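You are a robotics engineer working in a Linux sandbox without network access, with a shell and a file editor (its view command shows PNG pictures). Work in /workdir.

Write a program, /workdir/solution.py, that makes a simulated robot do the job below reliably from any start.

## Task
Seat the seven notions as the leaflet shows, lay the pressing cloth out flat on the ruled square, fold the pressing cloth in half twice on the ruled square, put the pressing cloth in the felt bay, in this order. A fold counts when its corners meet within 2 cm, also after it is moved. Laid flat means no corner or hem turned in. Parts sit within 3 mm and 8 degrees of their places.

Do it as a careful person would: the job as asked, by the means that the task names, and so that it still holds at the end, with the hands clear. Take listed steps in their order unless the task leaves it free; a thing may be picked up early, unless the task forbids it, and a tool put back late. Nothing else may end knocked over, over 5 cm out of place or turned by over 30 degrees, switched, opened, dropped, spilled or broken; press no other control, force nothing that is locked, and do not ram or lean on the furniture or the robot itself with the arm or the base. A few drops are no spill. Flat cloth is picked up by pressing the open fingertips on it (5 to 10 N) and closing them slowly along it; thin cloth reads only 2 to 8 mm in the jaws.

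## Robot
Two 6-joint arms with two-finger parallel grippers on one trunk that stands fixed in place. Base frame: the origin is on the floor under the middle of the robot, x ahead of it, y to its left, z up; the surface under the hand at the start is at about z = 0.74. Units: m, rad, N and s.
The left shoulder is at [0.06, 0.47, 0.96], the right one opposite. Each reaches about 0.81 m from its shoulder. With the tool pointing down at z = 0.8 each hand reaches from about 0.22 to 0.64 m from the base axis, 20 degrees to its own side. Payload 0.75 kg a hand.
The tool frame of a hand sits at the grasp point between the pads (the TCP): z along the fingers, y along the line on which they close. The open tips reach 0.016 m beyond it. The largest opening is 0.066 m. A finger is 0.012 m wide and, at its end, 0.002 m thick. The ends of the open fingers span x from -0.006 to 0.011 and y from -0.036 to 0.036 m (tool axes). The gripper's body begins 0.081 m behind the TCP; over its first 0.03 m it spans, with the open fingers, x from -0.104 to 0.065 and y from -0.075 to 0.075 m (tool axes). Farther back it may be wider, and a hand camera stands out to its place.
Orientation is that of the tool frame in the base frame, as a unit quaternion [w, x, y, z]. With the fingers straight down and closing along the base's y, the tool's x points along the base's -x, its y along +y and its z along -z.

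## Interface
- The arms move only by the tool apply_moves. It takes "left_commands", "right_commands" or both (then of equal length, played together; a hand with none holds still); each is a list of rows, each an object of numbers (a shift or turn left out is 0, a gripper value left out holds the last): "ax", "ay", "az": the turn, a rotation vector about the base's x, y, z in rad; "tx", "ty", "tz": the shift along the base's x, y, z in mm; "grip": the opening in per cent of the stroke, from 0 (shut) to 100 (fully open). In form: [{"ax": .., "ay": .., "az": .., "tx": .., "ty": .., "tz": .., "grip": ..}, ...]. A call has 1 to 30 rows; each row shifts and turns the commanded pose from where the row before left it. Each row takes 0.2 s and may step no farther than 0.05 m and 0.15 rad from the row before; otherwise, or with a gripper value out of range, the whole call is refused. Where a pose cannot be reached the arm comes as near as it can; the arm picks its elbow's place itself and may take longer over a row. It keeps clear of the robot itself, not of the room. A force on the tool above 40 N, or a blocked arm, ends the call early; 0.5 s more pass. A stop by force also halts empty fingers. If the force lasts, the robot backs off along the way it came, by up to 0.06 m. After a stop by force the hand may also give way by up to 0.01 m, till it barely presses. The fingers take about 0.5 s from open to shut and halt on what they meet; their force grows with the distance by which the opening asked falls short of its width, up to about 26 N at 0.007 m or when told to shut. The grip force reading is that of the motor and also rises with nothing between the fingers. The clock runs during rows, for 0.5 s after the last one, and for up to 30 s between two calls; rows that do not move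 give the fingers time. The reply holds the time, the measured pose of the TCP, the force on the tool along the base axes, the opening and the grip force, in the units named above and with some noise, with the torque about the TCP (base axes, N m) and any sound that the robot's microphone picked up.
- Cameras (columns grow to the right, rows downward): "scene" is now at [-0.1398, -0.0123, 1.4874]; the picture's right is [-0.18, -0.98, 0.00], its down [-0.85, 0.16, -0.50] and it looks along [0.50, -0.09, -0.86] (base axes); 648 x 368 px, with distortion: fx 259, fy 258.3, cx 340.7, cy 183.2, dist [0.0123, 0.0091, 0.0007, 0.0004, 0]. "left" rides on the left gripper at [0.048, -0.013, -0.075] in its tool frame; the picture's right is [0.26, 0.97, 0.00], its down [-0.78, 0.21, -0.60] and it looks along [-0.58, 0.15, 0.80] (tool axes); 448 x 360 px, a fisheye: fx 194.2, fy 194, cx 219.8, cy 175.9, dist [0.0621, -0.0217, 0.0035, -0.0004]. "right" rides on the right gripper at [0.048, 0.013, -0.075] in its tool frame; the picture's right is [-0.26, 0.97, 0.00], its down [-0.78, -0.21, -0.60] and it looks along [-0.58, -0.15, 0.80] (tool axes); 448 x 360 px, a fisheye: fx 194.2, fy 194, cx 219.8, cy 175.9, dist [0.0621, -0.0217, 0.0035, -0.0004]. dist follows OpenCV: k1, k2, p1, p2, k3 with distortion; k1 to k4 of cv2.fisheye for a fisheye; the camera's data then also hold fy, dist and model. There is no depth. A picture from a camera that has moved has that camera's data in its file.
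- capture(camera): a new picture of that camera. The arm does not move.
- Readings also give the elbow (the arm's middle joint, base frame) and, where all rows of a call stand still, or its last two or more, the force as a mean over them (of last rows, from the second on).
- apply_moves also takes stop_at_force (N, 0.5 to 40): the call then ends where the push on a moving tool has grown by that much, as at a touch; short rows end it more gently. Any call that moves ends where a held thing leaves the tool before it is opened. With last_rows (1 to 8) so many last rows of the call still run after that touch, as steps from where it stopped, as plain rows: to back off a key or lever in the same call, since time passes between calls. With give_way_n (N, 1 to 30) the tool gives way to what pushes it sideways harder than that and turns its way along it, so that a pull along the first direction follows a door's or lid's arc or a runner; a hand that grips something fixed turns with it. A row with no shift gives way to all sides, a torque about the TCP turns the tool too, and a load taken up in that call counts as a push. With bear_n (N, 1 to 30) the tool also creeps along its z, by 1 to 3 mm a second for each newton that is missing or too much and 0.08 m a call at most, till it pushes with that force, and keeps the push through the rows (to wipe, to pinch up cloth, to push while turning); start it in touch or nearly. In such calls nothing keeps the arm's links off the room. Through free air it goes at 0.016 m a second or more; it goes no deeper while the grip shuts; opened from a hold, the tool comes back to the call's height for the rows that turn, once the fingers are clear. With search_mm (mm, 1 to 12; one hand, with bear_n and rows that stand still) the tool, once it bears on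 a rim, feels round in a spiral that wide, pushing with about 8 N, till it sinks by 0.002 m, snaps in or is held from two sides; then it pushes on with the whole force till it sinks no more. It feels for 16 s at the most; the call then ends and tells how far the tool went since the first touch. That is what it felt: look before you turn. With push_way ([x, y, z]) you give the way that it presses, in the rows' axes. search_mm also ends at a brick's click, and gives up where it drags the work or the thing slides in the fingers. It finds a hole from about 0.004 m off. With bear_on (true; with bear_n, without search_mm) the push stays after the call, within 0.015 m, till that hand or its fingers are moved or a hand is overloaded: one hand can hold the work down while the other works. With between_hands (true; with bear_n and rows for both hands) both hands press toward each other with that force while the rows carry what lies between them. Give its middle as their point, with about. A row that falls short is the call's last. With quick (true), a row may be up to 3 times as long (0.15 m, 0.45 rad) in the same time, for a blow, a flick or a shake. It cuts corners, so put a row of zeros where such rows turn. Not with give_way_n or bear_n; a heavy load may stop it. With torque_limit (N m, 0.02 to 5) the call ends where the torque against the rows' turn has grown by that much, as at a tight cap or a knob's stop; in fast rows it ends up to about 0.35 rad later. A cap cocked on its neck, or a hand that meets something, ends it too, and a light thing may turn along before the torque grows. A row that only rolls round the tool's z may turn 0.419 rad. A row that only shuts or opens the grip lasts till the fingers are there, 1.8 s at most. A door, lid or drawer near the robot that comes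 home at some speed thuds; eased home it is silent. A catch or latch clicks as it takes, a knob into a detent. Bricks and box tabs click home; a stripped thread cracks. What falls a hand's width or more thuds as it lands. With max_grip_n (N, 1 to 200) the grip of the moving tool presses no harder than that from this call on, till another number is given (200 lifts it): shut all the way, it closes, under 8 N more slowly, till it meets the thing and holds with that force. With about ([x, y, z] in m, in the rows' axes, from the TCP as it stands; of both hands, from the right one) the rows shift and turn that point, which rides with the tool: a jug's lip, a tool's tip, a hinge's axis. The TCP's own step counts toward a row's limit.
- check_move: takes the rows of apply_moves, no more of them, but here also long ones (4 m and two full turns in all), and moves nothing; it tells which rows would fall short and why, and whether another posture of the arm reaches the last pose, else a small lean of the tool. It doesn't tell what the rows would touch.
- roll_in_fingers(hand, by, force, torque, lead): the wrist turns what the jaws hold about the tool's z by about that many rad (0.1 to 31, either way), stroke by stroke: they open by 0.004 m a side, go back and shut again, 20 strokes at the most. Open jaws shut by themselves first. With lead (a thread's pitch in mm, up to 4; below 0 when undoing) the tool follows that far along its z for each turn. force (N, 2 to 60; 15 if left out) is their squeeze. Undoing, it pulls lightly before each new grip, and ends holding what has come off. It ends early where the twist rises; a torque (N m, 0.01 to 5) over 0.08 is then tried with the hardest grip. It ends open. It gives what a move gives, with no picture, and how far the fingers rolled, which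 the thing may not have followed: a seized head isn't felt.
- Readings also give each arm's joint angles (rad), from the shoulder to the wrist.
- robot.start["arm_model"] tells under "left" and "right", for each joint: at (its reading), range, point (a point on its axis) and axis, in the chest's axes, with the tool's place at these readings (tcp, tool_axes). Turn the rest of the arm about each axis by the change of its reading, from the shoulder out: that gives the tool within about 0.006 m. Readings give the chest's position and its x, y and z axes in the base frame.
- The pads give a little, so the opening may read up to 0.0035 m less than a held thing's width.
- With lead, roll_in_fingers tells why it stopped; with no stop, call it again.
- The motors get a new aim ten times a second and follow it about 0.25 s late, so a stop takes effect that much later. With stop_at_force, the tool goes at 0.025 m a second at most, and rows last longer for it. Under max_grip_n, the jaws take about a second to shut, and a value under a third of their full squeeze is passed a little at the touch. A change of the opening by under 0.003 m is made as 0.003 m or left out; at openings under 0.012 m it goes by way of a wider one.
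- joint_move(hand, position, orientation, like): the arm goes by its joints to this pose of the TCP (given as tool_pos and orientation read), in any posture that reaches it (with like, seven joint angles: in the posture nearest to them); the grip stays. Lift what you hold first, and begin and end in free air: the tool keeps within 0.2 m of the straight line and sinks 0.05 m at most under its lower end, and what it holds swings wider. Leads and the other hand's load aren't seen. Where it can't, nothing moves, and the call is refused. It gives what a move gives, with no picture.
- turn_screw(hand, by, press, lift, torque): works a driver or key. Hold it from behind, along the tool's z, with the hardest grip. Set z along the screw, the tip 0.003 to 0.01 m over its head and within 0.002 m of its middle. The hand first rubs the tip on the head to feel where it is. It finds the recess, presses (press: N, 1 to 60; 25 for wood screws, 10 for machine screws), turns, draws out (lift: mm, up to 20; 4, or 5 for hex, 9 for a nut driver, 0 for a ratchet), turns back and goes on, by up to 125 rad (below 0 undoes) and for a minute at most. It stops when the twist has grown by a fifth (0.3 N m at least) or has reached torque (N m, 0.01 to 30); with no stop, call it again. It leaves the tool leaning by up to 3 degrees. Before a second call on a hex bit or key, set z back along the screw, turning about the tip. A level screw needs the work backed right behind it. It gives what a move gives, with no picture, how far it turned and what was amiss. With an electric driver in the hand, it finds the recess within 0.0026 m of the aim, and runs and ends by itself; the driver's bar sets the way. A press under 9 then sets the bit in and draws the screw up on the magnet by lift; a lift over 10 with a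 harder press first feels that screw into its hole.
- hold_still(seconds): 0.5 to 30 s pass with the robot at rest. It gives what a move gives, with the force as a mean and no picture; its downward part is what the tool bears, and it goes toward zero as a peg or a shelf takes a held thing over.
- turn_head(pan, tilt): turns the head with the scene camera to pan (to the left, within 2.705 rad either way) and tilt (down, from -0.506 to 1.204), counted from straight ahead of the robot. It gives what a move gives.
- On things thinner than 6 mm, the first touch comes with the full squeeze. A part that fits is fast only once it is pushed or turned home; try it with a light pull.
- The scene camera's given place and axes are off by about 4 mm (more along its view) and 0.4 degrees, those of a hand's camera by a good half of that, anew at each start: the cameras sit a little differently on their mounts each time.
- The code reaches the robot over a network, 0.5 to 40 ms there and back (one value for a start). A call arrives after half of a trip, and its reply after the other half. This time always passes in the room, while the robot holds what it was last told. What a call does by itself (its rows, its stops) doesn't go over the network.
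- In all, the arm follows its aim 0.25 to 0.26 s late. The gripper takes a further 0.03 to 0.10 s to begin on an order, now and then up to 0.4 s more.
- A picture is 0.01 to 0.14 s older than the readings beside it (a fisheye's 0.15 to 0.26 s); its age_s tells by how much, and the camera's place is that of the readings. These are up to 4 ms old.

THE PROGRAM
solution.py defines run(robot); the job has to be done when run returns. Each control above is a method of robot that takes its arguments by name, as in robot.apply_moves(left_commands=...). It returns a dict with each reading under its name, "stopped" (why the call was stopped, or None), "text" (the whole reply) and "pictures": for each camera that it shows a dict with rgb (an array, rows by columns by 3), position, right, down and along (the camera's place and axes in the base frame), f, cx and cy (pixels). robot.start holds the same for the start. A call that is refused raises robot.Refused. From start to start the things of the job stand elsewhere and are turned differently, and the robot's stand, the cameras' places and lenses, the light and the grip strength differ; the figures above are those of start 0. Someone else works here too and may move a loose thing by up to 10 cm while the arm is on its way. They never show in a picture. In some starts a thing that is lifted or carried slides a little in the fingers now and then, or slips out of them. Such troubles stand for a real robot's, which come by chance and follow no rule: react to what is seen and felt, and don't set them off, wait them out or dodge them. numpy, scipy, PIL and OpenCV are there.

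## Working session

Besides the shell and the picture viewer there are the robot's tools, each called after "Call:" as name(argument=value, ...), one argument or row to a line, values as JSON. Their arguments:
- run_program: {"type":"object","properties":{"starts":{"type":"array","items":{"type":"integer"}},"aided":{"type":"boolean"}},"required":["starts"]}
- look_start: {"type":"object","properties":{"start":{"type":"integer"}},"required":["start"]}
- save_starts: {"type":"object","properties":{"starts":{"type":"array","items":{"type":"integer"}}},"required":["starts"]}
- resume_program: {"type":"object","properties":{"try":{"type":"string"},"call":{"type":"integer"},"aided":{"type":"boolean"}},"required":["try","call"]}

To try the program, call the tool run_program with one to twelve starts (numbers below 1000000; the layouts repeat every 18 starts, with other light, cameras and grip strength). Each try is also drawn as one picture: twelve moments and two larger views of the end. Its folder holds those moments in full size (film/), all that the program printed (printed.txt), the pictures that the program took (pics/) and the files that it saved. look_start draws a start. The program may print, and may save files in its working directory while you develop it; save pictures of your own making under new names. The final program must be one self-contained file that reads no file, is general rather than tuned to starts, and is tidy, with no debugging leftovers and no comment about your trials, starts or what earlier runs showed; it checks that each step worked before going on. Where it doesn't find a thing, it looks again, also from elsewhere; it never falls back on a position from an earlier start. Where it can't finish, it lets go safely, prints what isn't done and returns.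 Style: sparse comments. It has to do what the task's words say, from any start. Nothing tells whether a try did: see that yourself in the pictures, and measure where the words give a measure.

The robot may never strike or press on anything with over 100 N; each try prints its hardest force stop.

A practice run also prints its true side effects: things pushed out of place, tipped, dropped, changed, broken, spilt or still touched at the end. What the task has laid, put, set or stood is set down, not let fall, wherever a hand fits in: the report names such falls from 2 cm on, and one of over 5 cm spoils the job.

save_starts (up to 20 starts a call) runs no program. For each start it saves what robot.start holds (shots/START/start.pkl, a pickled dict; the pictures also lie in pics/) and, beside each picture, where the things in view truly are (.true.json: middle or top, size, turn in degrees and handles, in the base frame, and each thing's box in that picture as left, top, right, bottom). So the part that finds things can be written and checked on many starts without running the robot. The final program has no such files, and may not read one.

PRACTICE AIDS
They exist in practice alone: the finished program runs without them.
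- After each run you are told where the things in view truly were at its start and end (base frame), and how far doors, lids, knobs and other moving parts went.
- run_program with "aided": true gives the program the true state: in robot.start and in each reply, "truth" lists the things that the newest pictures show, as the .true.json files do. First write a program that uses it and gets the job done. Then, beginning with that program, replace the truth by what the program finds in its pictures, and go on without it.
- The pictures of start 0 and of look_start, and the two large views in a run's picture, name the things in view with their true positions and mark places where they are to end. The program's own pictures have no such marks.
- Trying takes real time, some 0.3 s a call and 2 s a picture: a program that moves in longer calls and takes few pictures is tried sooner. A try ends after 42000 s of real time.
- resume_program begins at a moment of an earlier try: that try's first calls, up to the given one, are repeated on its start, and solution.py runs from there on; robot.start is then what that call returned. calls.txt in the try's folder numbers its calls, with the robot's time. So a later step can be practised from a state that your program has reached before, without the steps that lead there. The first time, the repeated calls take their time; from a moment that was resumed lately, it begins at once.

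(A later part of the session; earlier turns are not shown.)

View /workdir/view/a.png

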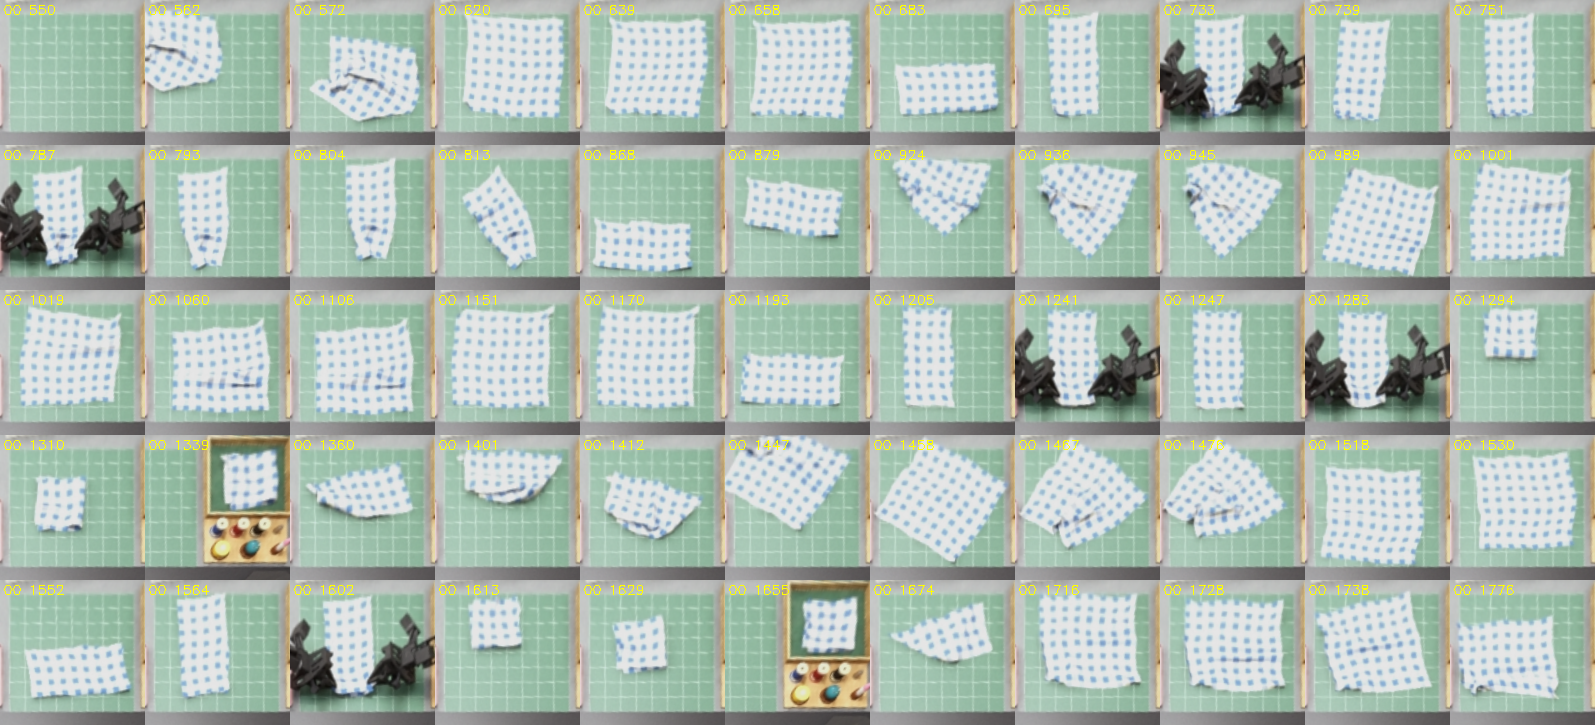

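```bash
cd /workdir; python3 cv.py 227_start1001:0-2000,227_start1002:0-2000 13 122; cp view/a.png view/b.png; python3 cv.py 227_start1009:0-2000,227_start1011:0-2000 14 114
```

```text
(no output)
```

View /workdir/view/b.png

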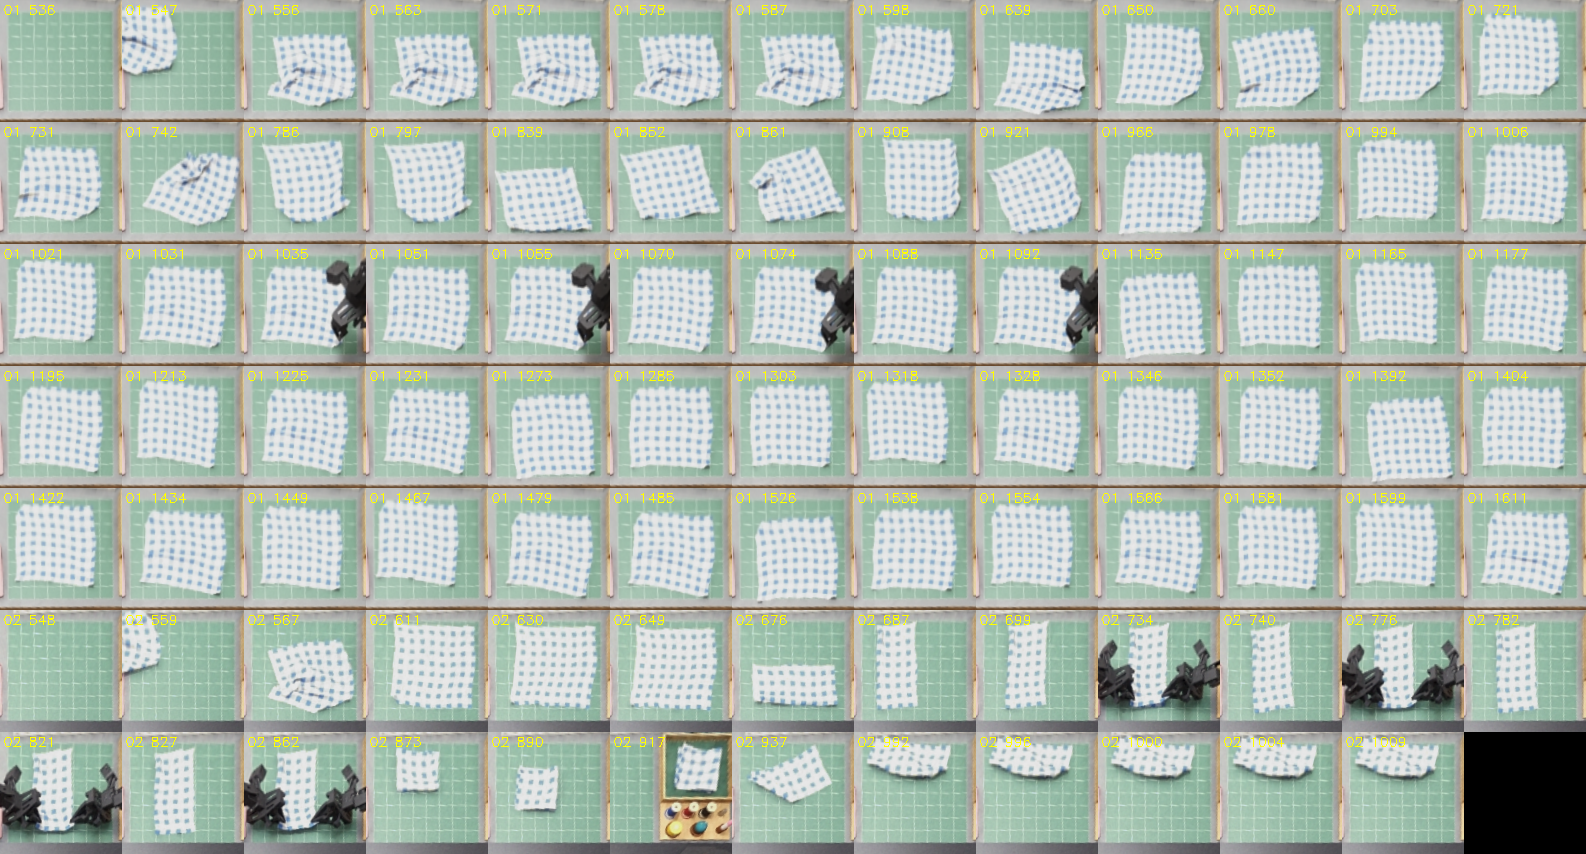

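View /workdir/view/a.png

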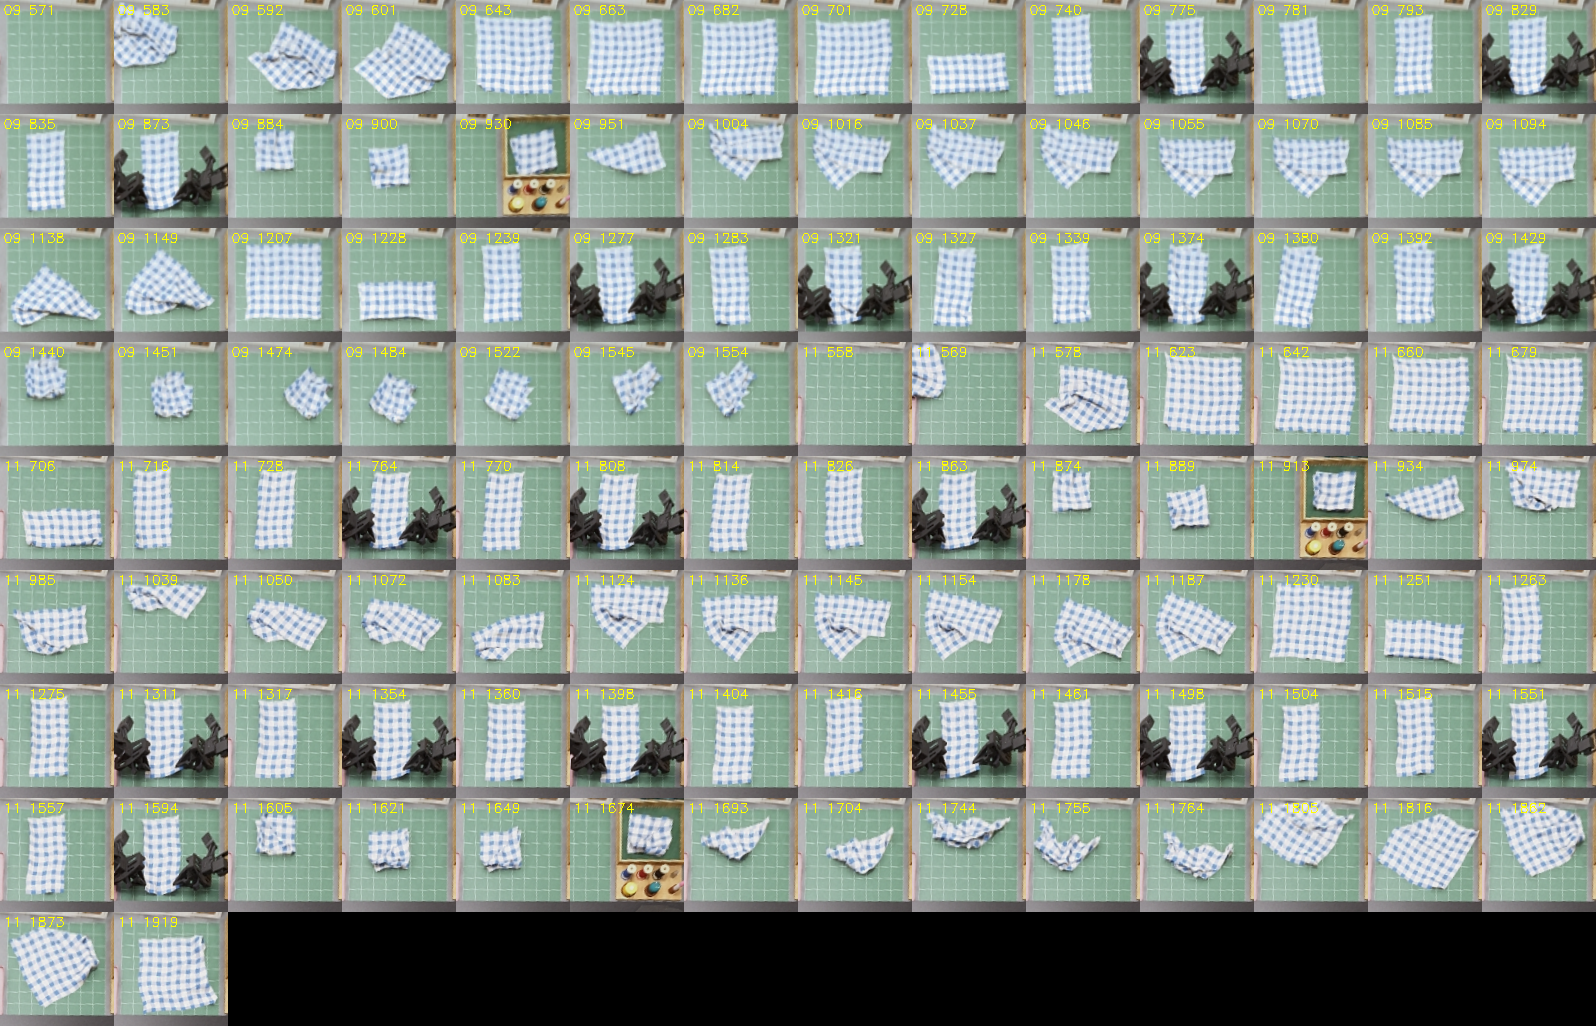

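```bash
cd /workdir; cat > cv2_.py <<'EOF'
from cv import *
ims=[]; bays=[]
for s in (1000,1002,1004,1005,1007,1008,1009,1010,1011):
    r=f'227_start{s}'; rig=rig_of(r); P=pics(r,'scene')[2:]; R=pics(r,'right')
    for (n,f),(n2,_) in zip(P,P[1:]+[(9999,0)]):
        v=scene_of(rig,f); pl=Plan((0.22,0.40),rig.mat.p[1]+np.array([-0.08,0.15]),0.001,TABLE+0.025); im=pl.draw(v)
        dark=im.mean(-1)<70
        if dark[:,:60].mean()>0.25 and dark[:,-60:].mean()>0.15: ims.append(label(im[:180,:230][::-1,::-1]*0.9,f'{s%100} {n} '+('OK' if n2-n>8 else 'no')))
        ch=find_checks(v,rig.mat)
        if ch is not None and ch[:,1].mean()<rig.mat.p[1]-0.25:
            g=[x for k,x in R if k>n][0]; bays.append(label(loadpic(g)['rgb'][::-1,::-1][40:300,60:380],f'{s%100} {n} '+('accepted' if n2==9999 else 'no')))
show('a',montage(ims,7,1.0)); show('b',montage(bays,5,1.0))
EOF
python3 cv2_.py
```

```text
(no output)
```

View /workdir/view/a.png

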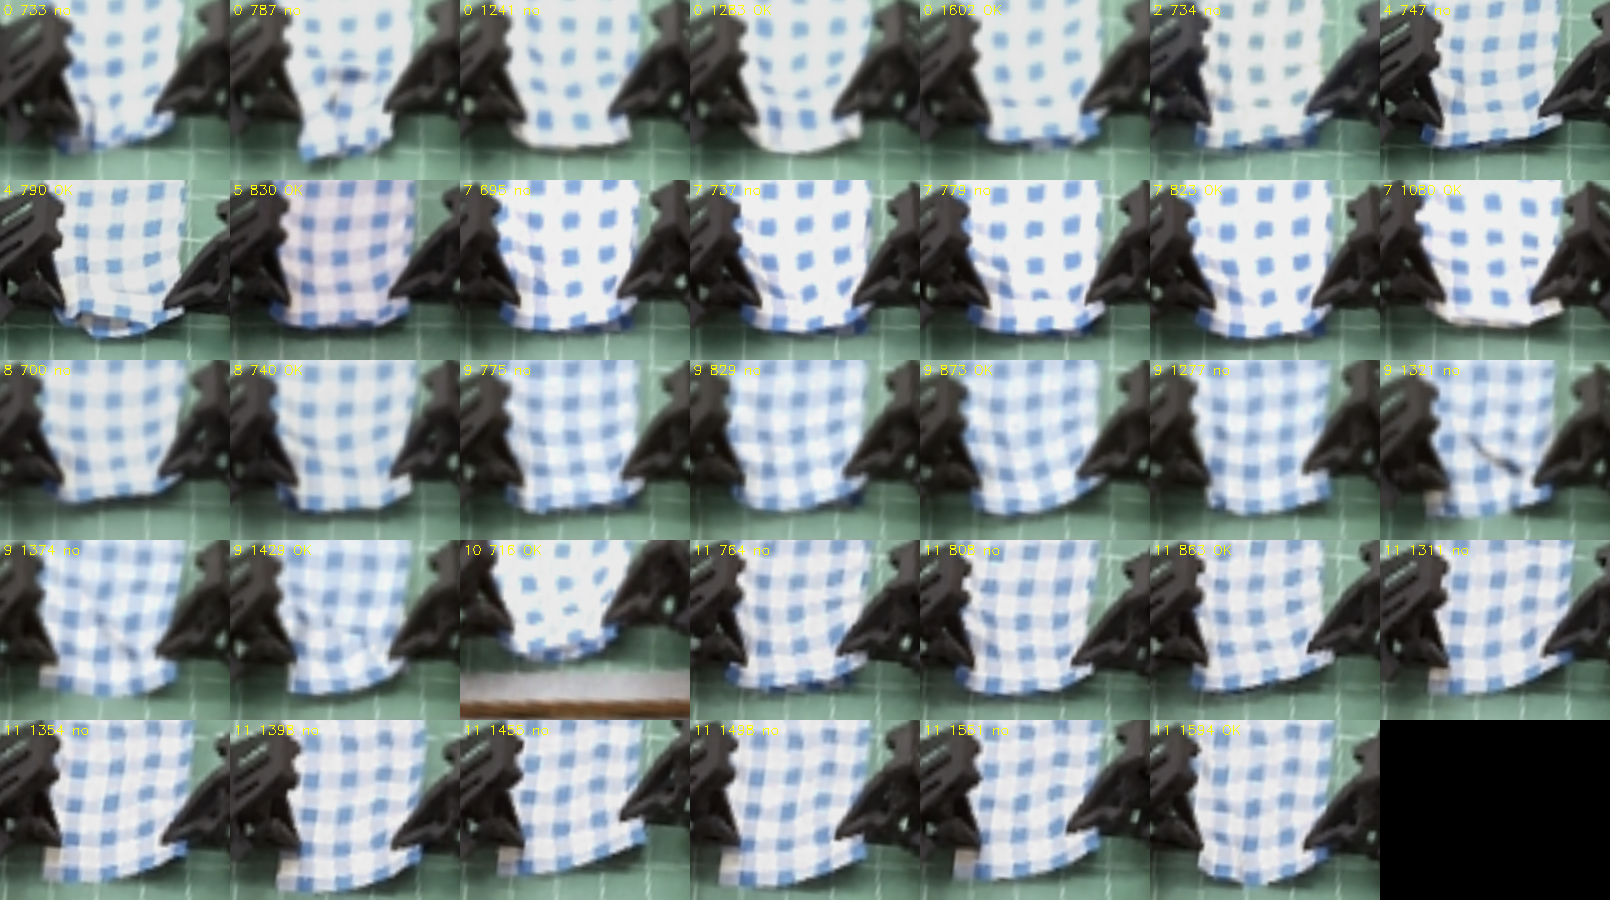

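View /workdir/view/b.png

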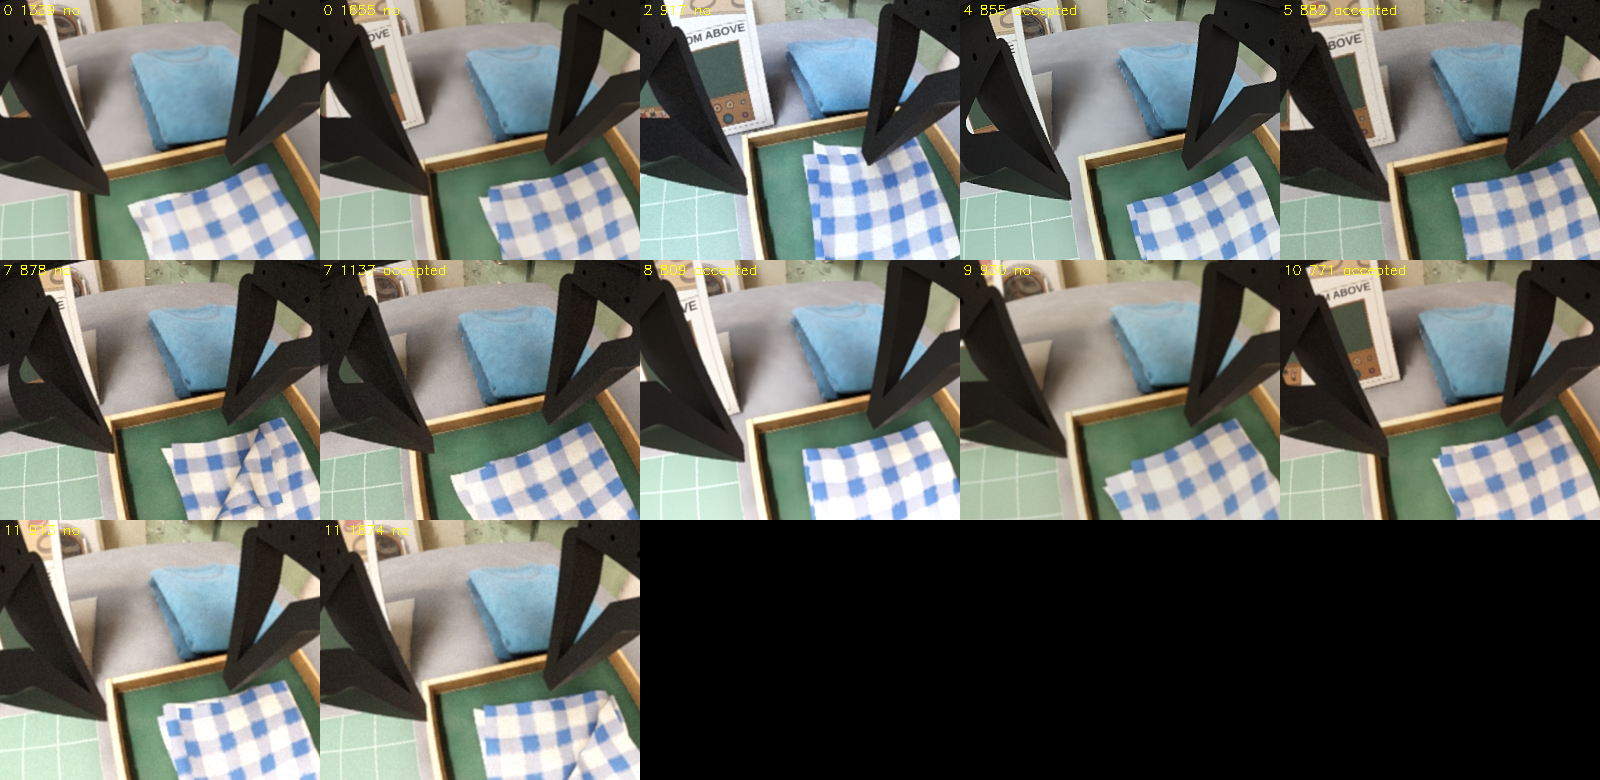

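```bash
cd /workdir; cat > cv3.py <<'EOF'
from cv import *
H={0:[733,787,1241,-1283,-1602],2:[734,776,821,-862],4:[747,-790],5:[-830],7:[695,737,779,-823,-1080],8:[700,-740],9:[775,829,-873,1277,1321,1374,-1429],10:[-718],11:[764,808,-863,1311,1354,1398,1455,1498,-1594]}
ims=[]
for s,ns in H.items():
    r=f'227_start{1000+s}'; R=pics(r,'right')
    for n in ns:
        f=[x for k,x in R if k<abs(n)][-1]; im=loadpic(f)['rgb']
        if not ims: show('b',im)
        ims.append(label(big(np.rot90(im,1)[eval(sys.argv[1])],float(sys.argv[2])),f"{s} {abs(n)} {'OK' if n<0 else 'no'}"))
show('a',montage(ims,6,1.0))
EOF
python3 cv3.py 'np.s_[:,:]' 0.5
```

```text
(no output)
```

View /workdir/view/b.png

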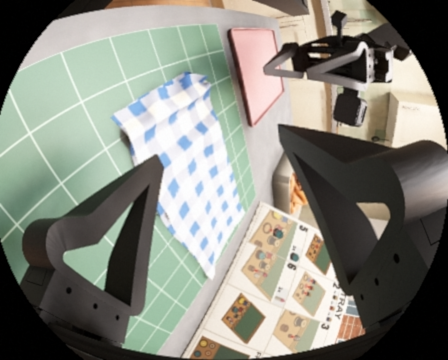

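```bash
cd /workdir; wc -l src/*.py; ls | head -100
```

```text
   275 src/a_geometry.py
   308 src/b_robot.py
   152 src/c_mat.py
   241 src/d_cloth_sight.py
   126 src/e_tray_sight.py
   147 src/f_notion_sight.py
   396 src/f_notions.py
   484 src/g_cloth.py
   307 src/h_fold.py
   161 src/i_job.py
  2597 total
all.sh
an1.py
an2.py
an3.py
an4.py
an5.py
bak_src_087
bak_src_109
bak_src_143
bak_src_166
bak_src_176
bak_src_181
bak_src_202
bak_src_207
bak_src_217
bak_src_224
bak_src_227
both.sh
build.py
by.py
cl.py
cm.py
common.py
cs.py
cu.py
cv.py
cv2_.py
cv3.py
dev.py
devhook.py
e.py
e1.py
e10.py
e11.py
e12.py
e13.py
e14.py
e15.py
e16.py
e17.py
e18.py
e19.py
e2.py
e20.py
e21.py
e22.py
e23.py
e24.py
e25.py
e26.py
e27.py
e28.py
e29.py
e3.py
e30.py
e31.py
e32.py
e33.py
e34.py
e35.py
e36.py
e37.py
e38.py
e39.py
e4.py
e40.py
e41.py
e42.py
e43.py
e44.py
e45.py
e46.py
e47.py
e48.py
e49.py
e5.py
e50.py
e51.py
e52.py
e53.py
e54.py
e55.py
e56.py
e57.py
e58.py
e59.py
e6.py
e60.py
e61.py
e62.py
e63.py
e64.py
e65.py
e66.py
e67.py
e68.py
e7.py
e70.py
e71.py
e72.py
```

```bash
cd /workdir; cat src/h_fold.py src/i_job.py
```

```text
TWO_LAYERS = 0.0005


class Crease:
    """Pinches up both ends of the middle line, lets the halves hang together and lays them down trailing."""

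    WIDTH = 0.035
    DROP = 0.138

    def __init__(self, rig, left, right):
        self.rig = rig
        self.along = unit(at_height(right - left, 0))
        self.ahead = np.cross(UP, self.along)
        self.ends = {rig.left: at_height(left, TABLE), rig.right: at_height(right, TABLE)}
        self.finish = (rig.mat([max(0.285 - rig.mat.p[0], -0.125), 0, 0]) - (left + right) / 2) @ self.ahead
        self.start = (rig.mat([0.155, 0, 0]) - (left + right) / 2) @ self.ahead
        for least in np.arange(0.1, 0.7, 0.03):
            self.poses = {arm: self.astride(arm, least) for arm in rig.arms}
            if apart(*self.poses.values(), OPENING) > 0.02:
                break

    def astride(self, arm, least):
        inward = arm.side * self.along
        poses = [touching(self.ends[arm] + 0.016 * inward, bearing(inward), lean) for lean in np.arange(least, 0.72, 0.03)]
        return next((pose for pose in poses if arm.reaches(pose, REACH)), poses[-1])

    def at(self, x, z, back=0.0):
        poses = {}
        for arm, pose in self.poses.items():
            tip = pose([0, 0, TIP]) + self.ahead * x + UP * z - arm.side * self.along * 0.002
            yaw, lean = yaw_and_lean(pose.R)
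            for more in np.arange(0, 0.5, 0.02):
                R = tool_axes(yaw, lean + (more * heading(arm.outward(tip)) + back * self.ahead)[:2])
                poses[arm] = Pose(tip - R @ [0, 0, TIP], R)
                if arm.reaches(poses[arm]):
                    break
        return poses

    def carry(self, *stations):
        poses = [self.at(*station) for station in stations]
        return self.rig.move({arm: [station[arm] for station in poses] for arm in self.poses}, 0.012)

    def take(self):
        gather(self.rig, self.poses, self.WIDTH, 6.0)
        return self.carry((0, 0.03)) and all(map(holds_cloth, self.poses))

    def lay(self):
        rig, drop = self.rig, self.DROP
        if not self.carry((0, drop + 0.02), (self.start, drop + 0.025, 0.38)):
            return False
        rig.pause(1.0)
        path = [(0.0, drop + 0.007), (0.4, drop - 0.011), (0.55, drop - 0.027), (0.71, 0.6 * drop), (0.86, 0.33 * drop),
                (0.96, 0.018), (1.0, 0.012)]
        done = self.carry(*[(self.start + (self.finish - self.start) * t, z, np.interp(t, [0.5, 1], [0.38, 0.2])) for t, z in path])
        rig.let_go(rig.arms, 0.03, 5)
        rig.move({arm: [arm.pose.shifted(UP * z - self.ahead * 0.012) for z in (0.04, 0.1)] for arm in rig.arms}, 0.015)
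        return done


def first_fold(rig, whole):
    corners = whole.sheet()
    crease = Crease(rig, (corners[0].p + corners[3].p) / 2, (corners[1].p + corners[2].p) / 2)
    hover(rig, crease.poses)
    ends = []
    for arm, guess in crease.ends.items():
        close, inward = close_map(rig, arm), arm.side * crease.along
        cloth = close if close.view.sure and close.hem_near(guess, inward) is not None else whole
        hem = cloth.hem_near(guess, inward)
        if hem is None:
            return False
        ends.append(cloth.band_edge(hem, inward, whole.blue_side(crease.ahead)))
    crease = Crease(rig, *ends)
    rig.folded_side = -crease.ahead
    rig.top_checks = [whole.blue_side(way) @ way > 0 for way in (crease.along, -crease.ahead)]
    return crease.take() and crease.lay()


def strip_place(rig):
    return rig.mat * flat_pose(max(0.412 - rig.mat.p[0], -0.015), 0.04 + rig.cloth_y, 0, 0)


def turn_strip(rig, cloth):
    """Turns the once folded cloth a quarter turn under two fingertips, so that its fold lies on the left."""
    def moved(spot, t):
        goal = strip_place(rig)([0, min(0.6 * give, 0.025), 0])
        return centre + (goal - centre) * min(1, 1.6 * t) + turn(UP * angle * t) @ (spot - centre) * (1 + 0.02 * min(1, 4 * t))

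    corners = cloth.sheet()
    centre = middle_of(corners)
    angle = wrap(bearing(rig.mat.R[:, 0]) - bearing(corners[0].p + corners[3].p - corners[1].p - corners[2].p))
    for give in np.arange(0, 0.07, 0.005):
        spots = [at_height(corner.p + inset @ corner.hems, TABLE) for corner, inset in zip(corners, ([0.035 + give, 0.04], [0.04, 0.035]))]
        if length(rig.left.lean_to_reach(moved(spots[0], 1) + UP * TIP)) < 0.75:
            break
    rig.folded_side = rig.mat.R[:, 1]
    return draw_along(rig, {arm: [fingertip(arm, moved(spot, t), arm.outward(spot) + angle * (t - middle)) for t in np.linspace(0, 1, 28)]
                            for arm, spot, middle in zip(rig.arms, spots, (0.6, 0.2))})


def pinch_edge(rig, spots, bite, shut, lean, load, thickness):
    """Closes on hems from outside while the finger on the cloth stays put, which keeps the layers together.

    spots gives each hand its point on the hem, the direction into the cloth and its yaw. The hand tilts by the
    thickness of the layers, so that the outer finger skims the mat, and less if that finger sticks.
    """
    def at(arm, width):
        p, inward, yaw = spots[arm]
        p = at_height(p, TABLE + thickness / 2) + inward * (bite + 0.004 * (1 - width / OPENING) - width / 2)
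        tilt = turn(np.cross(inward, UP) * thickness / max(width, 0.02))
        return Pose(p - tilt @ p, tilt) * touching(p, yaw, lean)

    poses = {arm: at(arm, OPENING) for arm in spots}
    hover(rig, poses)
    for arm in spots:
        look_on_mat(rig, arm)
    if not press(rig, poses, dict.fromkeys(spots, OPENING), load):
        return False
    for _ in range(4):
        width = max(arm.width for arm in spots)
        widths = np.linspace(width, shut, int(abs(width - shut) / 0.004) + 2)[1:]
        if rig.play({arm: [at(arm, width) for width in widths] for arm in spots}, dict.fromkeys(spots, widths), load, stop_at_force=20):
            return True
        thickness -= 0.001
    return False


def look_down(rig, p, ahead, height=0.001):
    """The cloth round p as the right camera shows it from above."""
    rig.make_way(rig.right)
    spot = at_height(p, TABLE + 0.06) - ahead * np.clip(p[0] - 0.46, 0, 0.06)
    hover(rig, {rig.right: fingertip(rig.right, spot, bearing(ahead))})
    return close_map(rig, rig.right, height)


def loose_corner(rig, p, inward, height=0.001):
    """Where the corners on the strip's right side lie, seen from close by; inward runs along the strip."""
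    ahead = inward * np.sign(inward @ rig.mat.R[:, 0])
    cloth, left = look_down(rig, p, ahead, height), np.cross(UP, ahead)
    for way, along in ((left, 0.025 * inward), (inward, 0.016 * left)):
        hem = cloth.hem_near(p + along, way, 0.011)
        p = p if hem is None else hem - along
    return at_height(p, TABLE)


class SideGrip:
    """Hands that point in from their own sides and take cloth by its faces, with one finger under it."""

    LEANS = {"left": 1.0, "right": 1.08}
    SHUT_LEAN = 0.82

    def __init__(self, rig, arms, ahead):
        self.rig, self.ahead = rig, ahead
        self.inward = {arm: arm.side * np.cross(ahead, UP) for arm in arms}

    def leaning(self, arm, tip, lean, width=0.0, page=0.0, swing=0.0):
        """The pose with the lower fingertip at tip, rolled over by the angle page and swung ahead."""
        R = turn(UP * arm.side * swing) @ tool_axes(bearing(self.ahead) + arm.side * page, lean * self.inward[arm][:2])
        return Pose(tip + R[:, 1] * np.sign(R[2, 1]) * width / 2 - R @ [0, 0, TIP], R)

    def under(self, edges, depth, z):
        return {arm: self.leaning(arm, edges[arm] + depth * way + UP * z, self.LEANS[arm.name], OPENING)
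                for arm, way in self.inward.items()}

    def scoop(self, edges, entry):
        """The hands stand still as they shut, so that the lower finger lifts the layers and the upper one drags none."""
        rig = self.rig
        rig.move(self.under(edges, -0.016, 0.009), 0.02)
        rig.settle(self.under(edges, -0.01, entry[0][1] + 0.0005), 0.001)
        for depth, z in entry:
            rig.move(self.under(edges, depth, z), 0.003)
        rig.grip(dict.fromkeys(edges, 0.0), 14)
        rig.grip(dict.fromkeys(edges, 0.0))

    def give_up(self):
        self.rig.move({arm: self.leaning(arm, at_height(tip_of(arm), TABLE + 0.009), self.SHUT_LEAN) for arm in self.inward}, 0.008)
        self.rig.let_go(self.inward, 0.016, 2)
        self.rig.move({arm: [arm.pose.shifted(UP * z - way * out) for out, z in ((0.035, 0.004), (0.04, 0.07))]
                       for arm, way in self.inward.items()}, 0.008)


class Page(SideGrip):
    """Takes the near end of the strip from both sides and turns it onto the far end."""

    FROM_END = 0.021
    ENTRY = [(0.003, 0.002), (0.016, 0.002)]
    BITE = 0.057
    ARCH = 0.024
    HELD = 0.029

    def raise_end(self, near):
        """Arches the end, which then stays clear of the mat."""
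        rig = self.rig
        spots = {arm: (near[arm] + 0.014 * way, self.ahead, bearing(way)) for arm, way in self.inward.items()}
        pinch_edge(rig, spots, self.BITE, self.ARCH, 0.55, 4.0, TWO_LAYERS)
        rig.move({arm: arm.pose.shifted(UP * 0.004) for arm in rig.arms}, 0.004)
        rig.let_go(rig.arms, self.ARCH + 0.02, 2)
        lift(rig, *rig.arms)

    def take(self, near):
        edges = {arm: p + (0.014 + self.FROM_END) * self.ahead for arm, p in near.items()}
        hover(self.rig, self.under(edges, -0.02, 0))
        for arm, way in self.inward.items():
            tip = close_map(self.rig, arm).outermost(edges[arm] - self.FROM_END * self.ahead, unit(2 * self.ahead + way), 0.04)
            if tip is None:
                return False
            edges[arm] = at_height(tip - 0.003 * way, TABLE) + self.FROM_END * self.ahead
        self.scoop(edges, self.ENTRY)
        return True

    def is_held(self):
        """Whether the left hand has the fold and the right one two flat layers, neither fewer nor a bunch."""
        rig = self.rig
        leeway = 0.00025 if rig.spoilt_grips < 3 else 0.00035
        return 0.0016 < rig.left.width < 0.012 and abs(rig.right.width - 0.002) < leeway

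    def landing(self, before, near, far):
        """Draws the strip taut and gives the points at which the fingertips must land."""
        rig, ahead = self.rig, self.ahead
        pulled = {}
        for arm, way in self.inward.items():
            tip = at_height(tip_of(arm), TABLE + self.HELD) - 0.011 * way
            pulled[arm] = self.leaning(arm, tip - 0.7 * ahead * min((tip - near[arm]) @ ahead - 0.008, tip[0] - 0.27), self.SHUT_LEAN)
        rig.move(pulled, 0.004)
        rig.pause()
        after = ClothMap(rig.scene(), rig.mat, free=rig.free)
        far = {arm: far[arm] + after.shift_since(before, far[arm] + 0.03 * (way - ahead)) for arm, way in self.inward.items()}
        rig.bottom_corner = far[rig.right]
        return {arm: far[arm] + depth * self.inward[arm] - flap * ahead
                for arm, (depth, flap) in zip(rig.arms, ((0.016, self.FROM_END - 0.002), self.flap(after.view)))}

    def flap(self, view):
        """How far the side and the end of the strip will stand out from the right hand's fingertips."""
        rig, tip = self.rig, tip_of(self.rig.right)
        cloth = ClothMap(view, rig.mat, 0.001, tip[2] - TABLE)
        x, y = ((cloth.plan.points[cloth.mask] - tip) @ np.c_[self.ahead, self.inward[rig.right]]).T
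        end = min(((x < 0.004) & (np.abs(y + 0.01) < 0.01)).sum() * cloth.plan.cell ** 2 / 0.02, 0.04)
        side = -np.percentile(np.append(y[(x < 0.004) & (np.abs(y + 0.02) < 0.03)], -0.02), 2)
        return np.clip(0.0167 + 0.8 * side - 0.68 * end, 0.014, 0.027), 0.0105 + 0.62 * end

    def arc(self, arm, end, swing, roll):
        start, pages = at_height(tip_of(arm), TABLE) + 0.002 * self.inward[arm], np.linspace(0, np.pi, 50)[1:]
        return [self.leaning(arm, start + (end - start) * t + UP * (self.HELD * (1 - t) + 0.085 * np.sin(page)),
                             self.SHUT_LEAN + 0.13 * t + 0.3 * np.sin(page), 0, roll * page / np.pi, swing * t ** 2)
                for page, t in zip(pages, (1 - np.cos(pages)) / 2)]

    def turn_onto(self, ends):
        rig, paths, releases = self.rig, {}, {}
        widths = np.linspace(0, 0.016, 4)[1:]
        excess = length(ends[rig.left] - ends[rig.right]) - length(tip_of(rig.left) - tip_of(rig.right)) + 0.004
        for arm, share, height in zip(rig.arms, (0.85, 0.15), (0.018, 0.013)):
            end = ends[arm] + share * max(excess, 0) * self.inward[arm] + UP * height
            swing = next((swing for swing in np.arange(0, 0.8, 0.05)
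                          if arm.reaches(self.leaning(arm, end, 0.95, 0, np.pi, swing), REACH)), 0.8)
            q = arm.q
            for pose in self.arc(arm, end, swing, np.pi)[::4]:
                q = arm.solve(pose, q)
            roll = np.pi - max(0, abs(q[-1]) + 0.12 - arm.limits[-1, 1])
            paths[arm] = self.arc(arm, end, swing, roll)
            releases[arm] = [self.leaning(arm, end, 0.95, width, roll, swing) for width in widths]
        done = rig.play(paths) and all(map(holds_cloth, rig.arms))
        if not rig.settle({arm: path[-1] for arm, path in paths.items()}, 0.002, 2):
            rig.settle({rig.right: paths[rig.right][-1]}, 0.003, 2)
        rig.play(releases, dict.fromkeys(rig.arms, widths))
        rig.let_go(rig.arms, widths[-1], 1)
        rig.move({arm: [path[-1].shifted(shift) for shift in (0.04 * back + UP * 0.004, 0.05 * back + UP * 0.08)]
                  for arm, path in releases.items() for back in [-unit(at_height(arm.pose.R[:, 2], 0))]}, 0.008)
        rig.play({arm: [arm.true(arm.q * [1, 1, 1, 1, 1, 1 - t]) for t in np.linspace(0, 0.8, 18)] for arm in rig.arms})
        return done


def second_fold(rig, cloth):
    for _ in range(2):
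        if square_up(rig, cloth, strip_place(rig), [(-0.105, 0.04), (0.105, -0.02)], 0.02, 0.06):
            cloth = survey(rig)
            if not lies_as(cloth, TURNED_STRIP):
                return False
    corners = cloth.sheet()
    ahead = lengthwise(corners)
    page = Page(rig, rig.arms, ahead)
    far = {rig.left: at_height(corners[3].p, TABLE), rig.right: loose_corner(rig, corners[2].p, -ahead)}
    near = {rig.left: at_height(corners[0].p, TABLE), rig.right: loose_corner(rig, corners[1].p, ahead)}
    page.raise_end(near)
    if not page.take(near):
        return False
    ends = page.landing(cloth, near, far)
    if page.is_held():
        rig.folded_side, rig.spoilt_grips = -ahead, 0
        return page.turn_onto(ends)
    rig.spoilt_grips += 1
    page.give_up()
    return False


def slide_folded(rig, start, end, angle=0.0):
    """Slides folded cloth under the right hand's open fingers and then turns it."""
    def at(p, yaw):
        poses = [touching(at_height(p, TABLE + 0.002), yaw, lean) for lean in np.arange(0, 0.75, 0.01)]
        return next((pose for pose in poses if arm.reaches(pose, REACH - 0.008)), poses[-1])

    arm = rig.right
    yaw, end = arm.outward(start), at_height(end, TABLE + 0.002)
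    path = [at(p, yaw) for p in np.linspace(start, end, int(length(end - start) / 0.007) + 2)]
    path += [touching(end, yaw + angle * t, 0) for t in np.linspace(0, 1, int(abs(angle) / 0.08) + 1)[1:]]
    hover(rig, {arm: path[0]})
    done = press(rig, {arm: path[0]}, {arm: OPENING}) and rig.play({arm: path}, loads=6.0)
    lift(rig, arm)
    return done
WHOLE, STRIP, TURNED_STRIP, QUARTER = (1, 1), (1, 0.5), (0.5, 1), (0.5, 0.5)
CORNER_GAP = 0.017


def lies_as(cloth, shape, leeway=1):
    """Whether the cloth is a rectangle with these parts of its width across and along the ruled square."""
    corners = cloth.sheet()
    return (corners is not None and abs(cloth.area / (np.prod(shape) * CLOTH ** 2) - 0.99) < 0.13 * leeway
            and np.abs(sides_of(corners) - CLOTH * np.array(shape * 2)).max() < 0.035 * leeway)


def reshape(rig, cloth, step, before, after):
    """The cloth once the step has given it its new shape; None if it has lost the old one instead."""
    for _ in range(7):
        if cloth is None or not lies_as(cloth, before):
            break
        if not step(rig, cloth):
            put_down(rig)
        cloth = survey(rig)
        if lies_as(cloth, after):
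            return cloth
    return None


def fold(rig, cloth):
    cloth = reshape(rig, cloth, first_fold, WHOLE, STRIP)
    cloth = reshape(rig, cloth, turn_strip, STRIP, TURNED_STRIP)
    return reshape(rig, cloth, second_fold, TURNED_STRIP, QUARTER)


def take_by_fold(rig, cloth):
    """Takes all four layers at the middle of the fold on the right, while the left hand keeps them from shifting."""
    arm, corners = rig.right, cloth.sheet()
    grip = SideGrip(rig, [arm], lengthwise(corners))
    edge, left = at_height(0.495 * corners[1].p + 0.505 * corners[2].p, TABLE), grip.inward[arm]
    hover(rig, grip.under({arm: edge}, -0.02, 0))
    seen = close_map(rig, arm, 0.006).outermost(edge - 0.025 * grip.ahead, left, 0.02)
    if seen is None or abs((seen - edge) @ left) > 0.016:
        return False
    put_finger(rig, rig.left, at_height((corners[0].p + corners[3].p) / 2, TABLE + 0.003) - 0.03 * left, 5.0)
    grip.scoop({arm: edge + left * ((seen - edge) @ left)}, [(0.006, 0.002), (0.014, 0.002)])
    lift(rig, rig.left, by=0.09)
    if arm.width < 0.002:
        grip.give_up()
        return False
    return True


def lay_in_bay(rig):
    """Draws the cloth by its fold over the wall of the bay, so that the loose corners trail and stay flat."""
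    def at(y, z, width=0.0):
        return grip.leaning(arm, rig.tray(BAY + [-0.004, y, z]), 0.76, width)

    arm, left = rig.right, rig.tray.R[:, 1]
    grip, widths = SideGrip(rig, [arm], rig.tray.R[:, 0]), np.linspace(0, 0.016, 4)[1:]
    rig.move({arm: [arm.pose.shifted(UP * 0.025 - 0.01 * left), at(0.19, 0.06), at(0.08, 0.06), at(0, 0.05), at(-0.05, 0.035),
                    at(-0.045, 0.009)]}, 0.009)
    rig.play({arm: [at(-0.045, 0.009, width) for width in widths]}, {arm: widths})
    rig.let_go([arm], widths[-1], 1)
    rig.move({arm: [arm.pose.shifted(UP * 0.015 - 0.02 * left), arm.pose.shifted(UP * 0.08 - 0.06 * left)]}, 0.008)


def open_corner(rig, cloth):
    """Where the four corners of the twice folded cloth lie; the first of its hems runs to the second fold."""
    corners = cloth.sheet()
    fold = heading(bearing(rig.folded_side) + wrap(bearing(lengthwise(corners)) - bearing(rig.folded_side), np.pi / 2))
    hems = np.array([fold, np.cross(fold, UP)])
    return Corner(min((corner.p for corner in corners), key=lambda p: p @ hems.sum(0)), hems, rig.top_checks)


def overhang(rig, cloth):
    """How far the upper half hides the corners of the lower one, along either hem."""
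    guess = open_corner(rig, cloth)
    top = look_down(rig, guess.p, -guess.hems[0], 0.004).top_corner(guess)
    return np.zeros(2) if top is None else np.maximum(guess.hems @ (rig.bottom_corner - top.tip), 0)


def top_in_bay(rig):
    """The top corner of the cloth if all of it lies inside the walls."""
    checks = find_checks(survey(rig).view, rig.mat)
    if checks is None or (np.abs(rig.tray.local(checks) - BAY)[:, :2] > BAY_SIZE / 2).any():
        return None
    guess = corner_in_bay(rig, checks)
    hover(rig, {rig.right: fingertip(rig.right, guess.p + [-0.04, 0, 0.03], bearing(rig.tray.R[:, 0]))})
    return ClothMap(rig.look(rig.right), Pose(rig.tray(BAY), rig.tray.R), 0.001, BOARD + 0.004, size=BAY_SIZE).top_corner(guess)


def corners_meet(top, hidden):
    """Whether the top corner, what stands out under it and the hidden corners, which lag as they trail, lie together."""
    return top.misfit < 0.6 and length(np.maximum(top.inset, hidden * [1.35, 1.2])) < CORNER_GAP


def stow(rig, cloth, notions):
    """Turns the second fold to the right and draws the cloth into the bay by it; its top corner there, or None."""
    goal = rig.mat([min(0.425 - rig.mat.p[0], 0.02), rig.cloth_y + 0.035, 0])
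    for _ in range(7):
        middle = middle_of(cloth.sheet())
        angle = wrap(bearing(-rig.tray.R[:, 1]) - bearing(open_corner(rig, cloth).hems[0]))
        if abs(angle) > 0.3 or length(middle - goal) > 0.035:
            slide_folded(rig, middle, goal, angle + np.clip(angle / 2, -0.3, 0.3))
            rig.folded_side = -rig.tray.R[:, 1]
        else:
            find_tray(rig, notions)
            if take_by_fold(rig, cloth):
                lay_in_bay(rig)
                top = top_in_bay(rig)
                if top is not None:
                    return top
        cloth = survey(rig)
        if not lies_as(cloth, QUARTER, 2):
            break
    return None


def open_out(rig, top):
    """Unrolls badly folded cloth out of the bay and hangs it by the two corners of its top layer."""
    draw_from_bay(rig, top)
    let_go, cloth = at_height(tip_of(rig.right), TABLE), survey(rig)
    rig.folded_side = -rig.mat.R[:, 0]
    found = cloth.corners(let_go, 0.06)
    if not found or cloth.area < 0.33 * CLOTH ** 2:
        return False
    end = cloth.outermost(rig.mat.p, unit(rig.mat.R @ [-1, 1, 0]), MAT[0])
    hem = unit(found[0].p - end)
    other = Corner(end + hem * max(length(found[0].p - end) - 0.285, 0), np.array([hem, np.cross(UP, hem)]),
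                   (1 - top.blue[0], top.blue[1]))
    taken = (take_corner(rig, rig.left, found[0], 1, surroundings(rig))
             and take_corner(rig, rig.right, other, 1, surroundings(rig) + hand_solids(rig.left.pose), covering=True))
    return lay_taken(rig, taken, 1)


def fold_and_stow(rig, notions):
    top = None
    for _ in range(12):
        spread = hang_and_lay(rig) if top is None else open_out(rig, top)
        cloth, top = fold(rig, smooth(rig)) if spread else None, None
        if cloth is not None:
            hidden = overhang(rig, cloth)
            top = stow(rig, cloth, notions)
            if top is not None and corners_meet(top, hidden):
                rig.park(*rig.arms)
                return
    raise Failed("no attempt left the cloth neatly folded in the bay")


def run(robot):
    rig, left_to_do = Rig(robot), "seating the notions, folding the cloth and stowing it"
    try:
        rig.park(*rig.arms)
        calibrate_scene(rig)
        for arm in rig.arms[::-1]:
            rig.make_way(arm)
            calibrate_arm(rig, arm)
        notions = seat_notions(rig)
        left_to_do = "folding the cloth and stowing it"
        make_room(rig, notions)
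        fold_and_stow(rig, notions)
    except (Failed, robot.Refused) as trouble:
        put_down(rig)
        rig.park(*rig.arms)
        print(f"Not done: {left_to_do} ({trouble}).")
```

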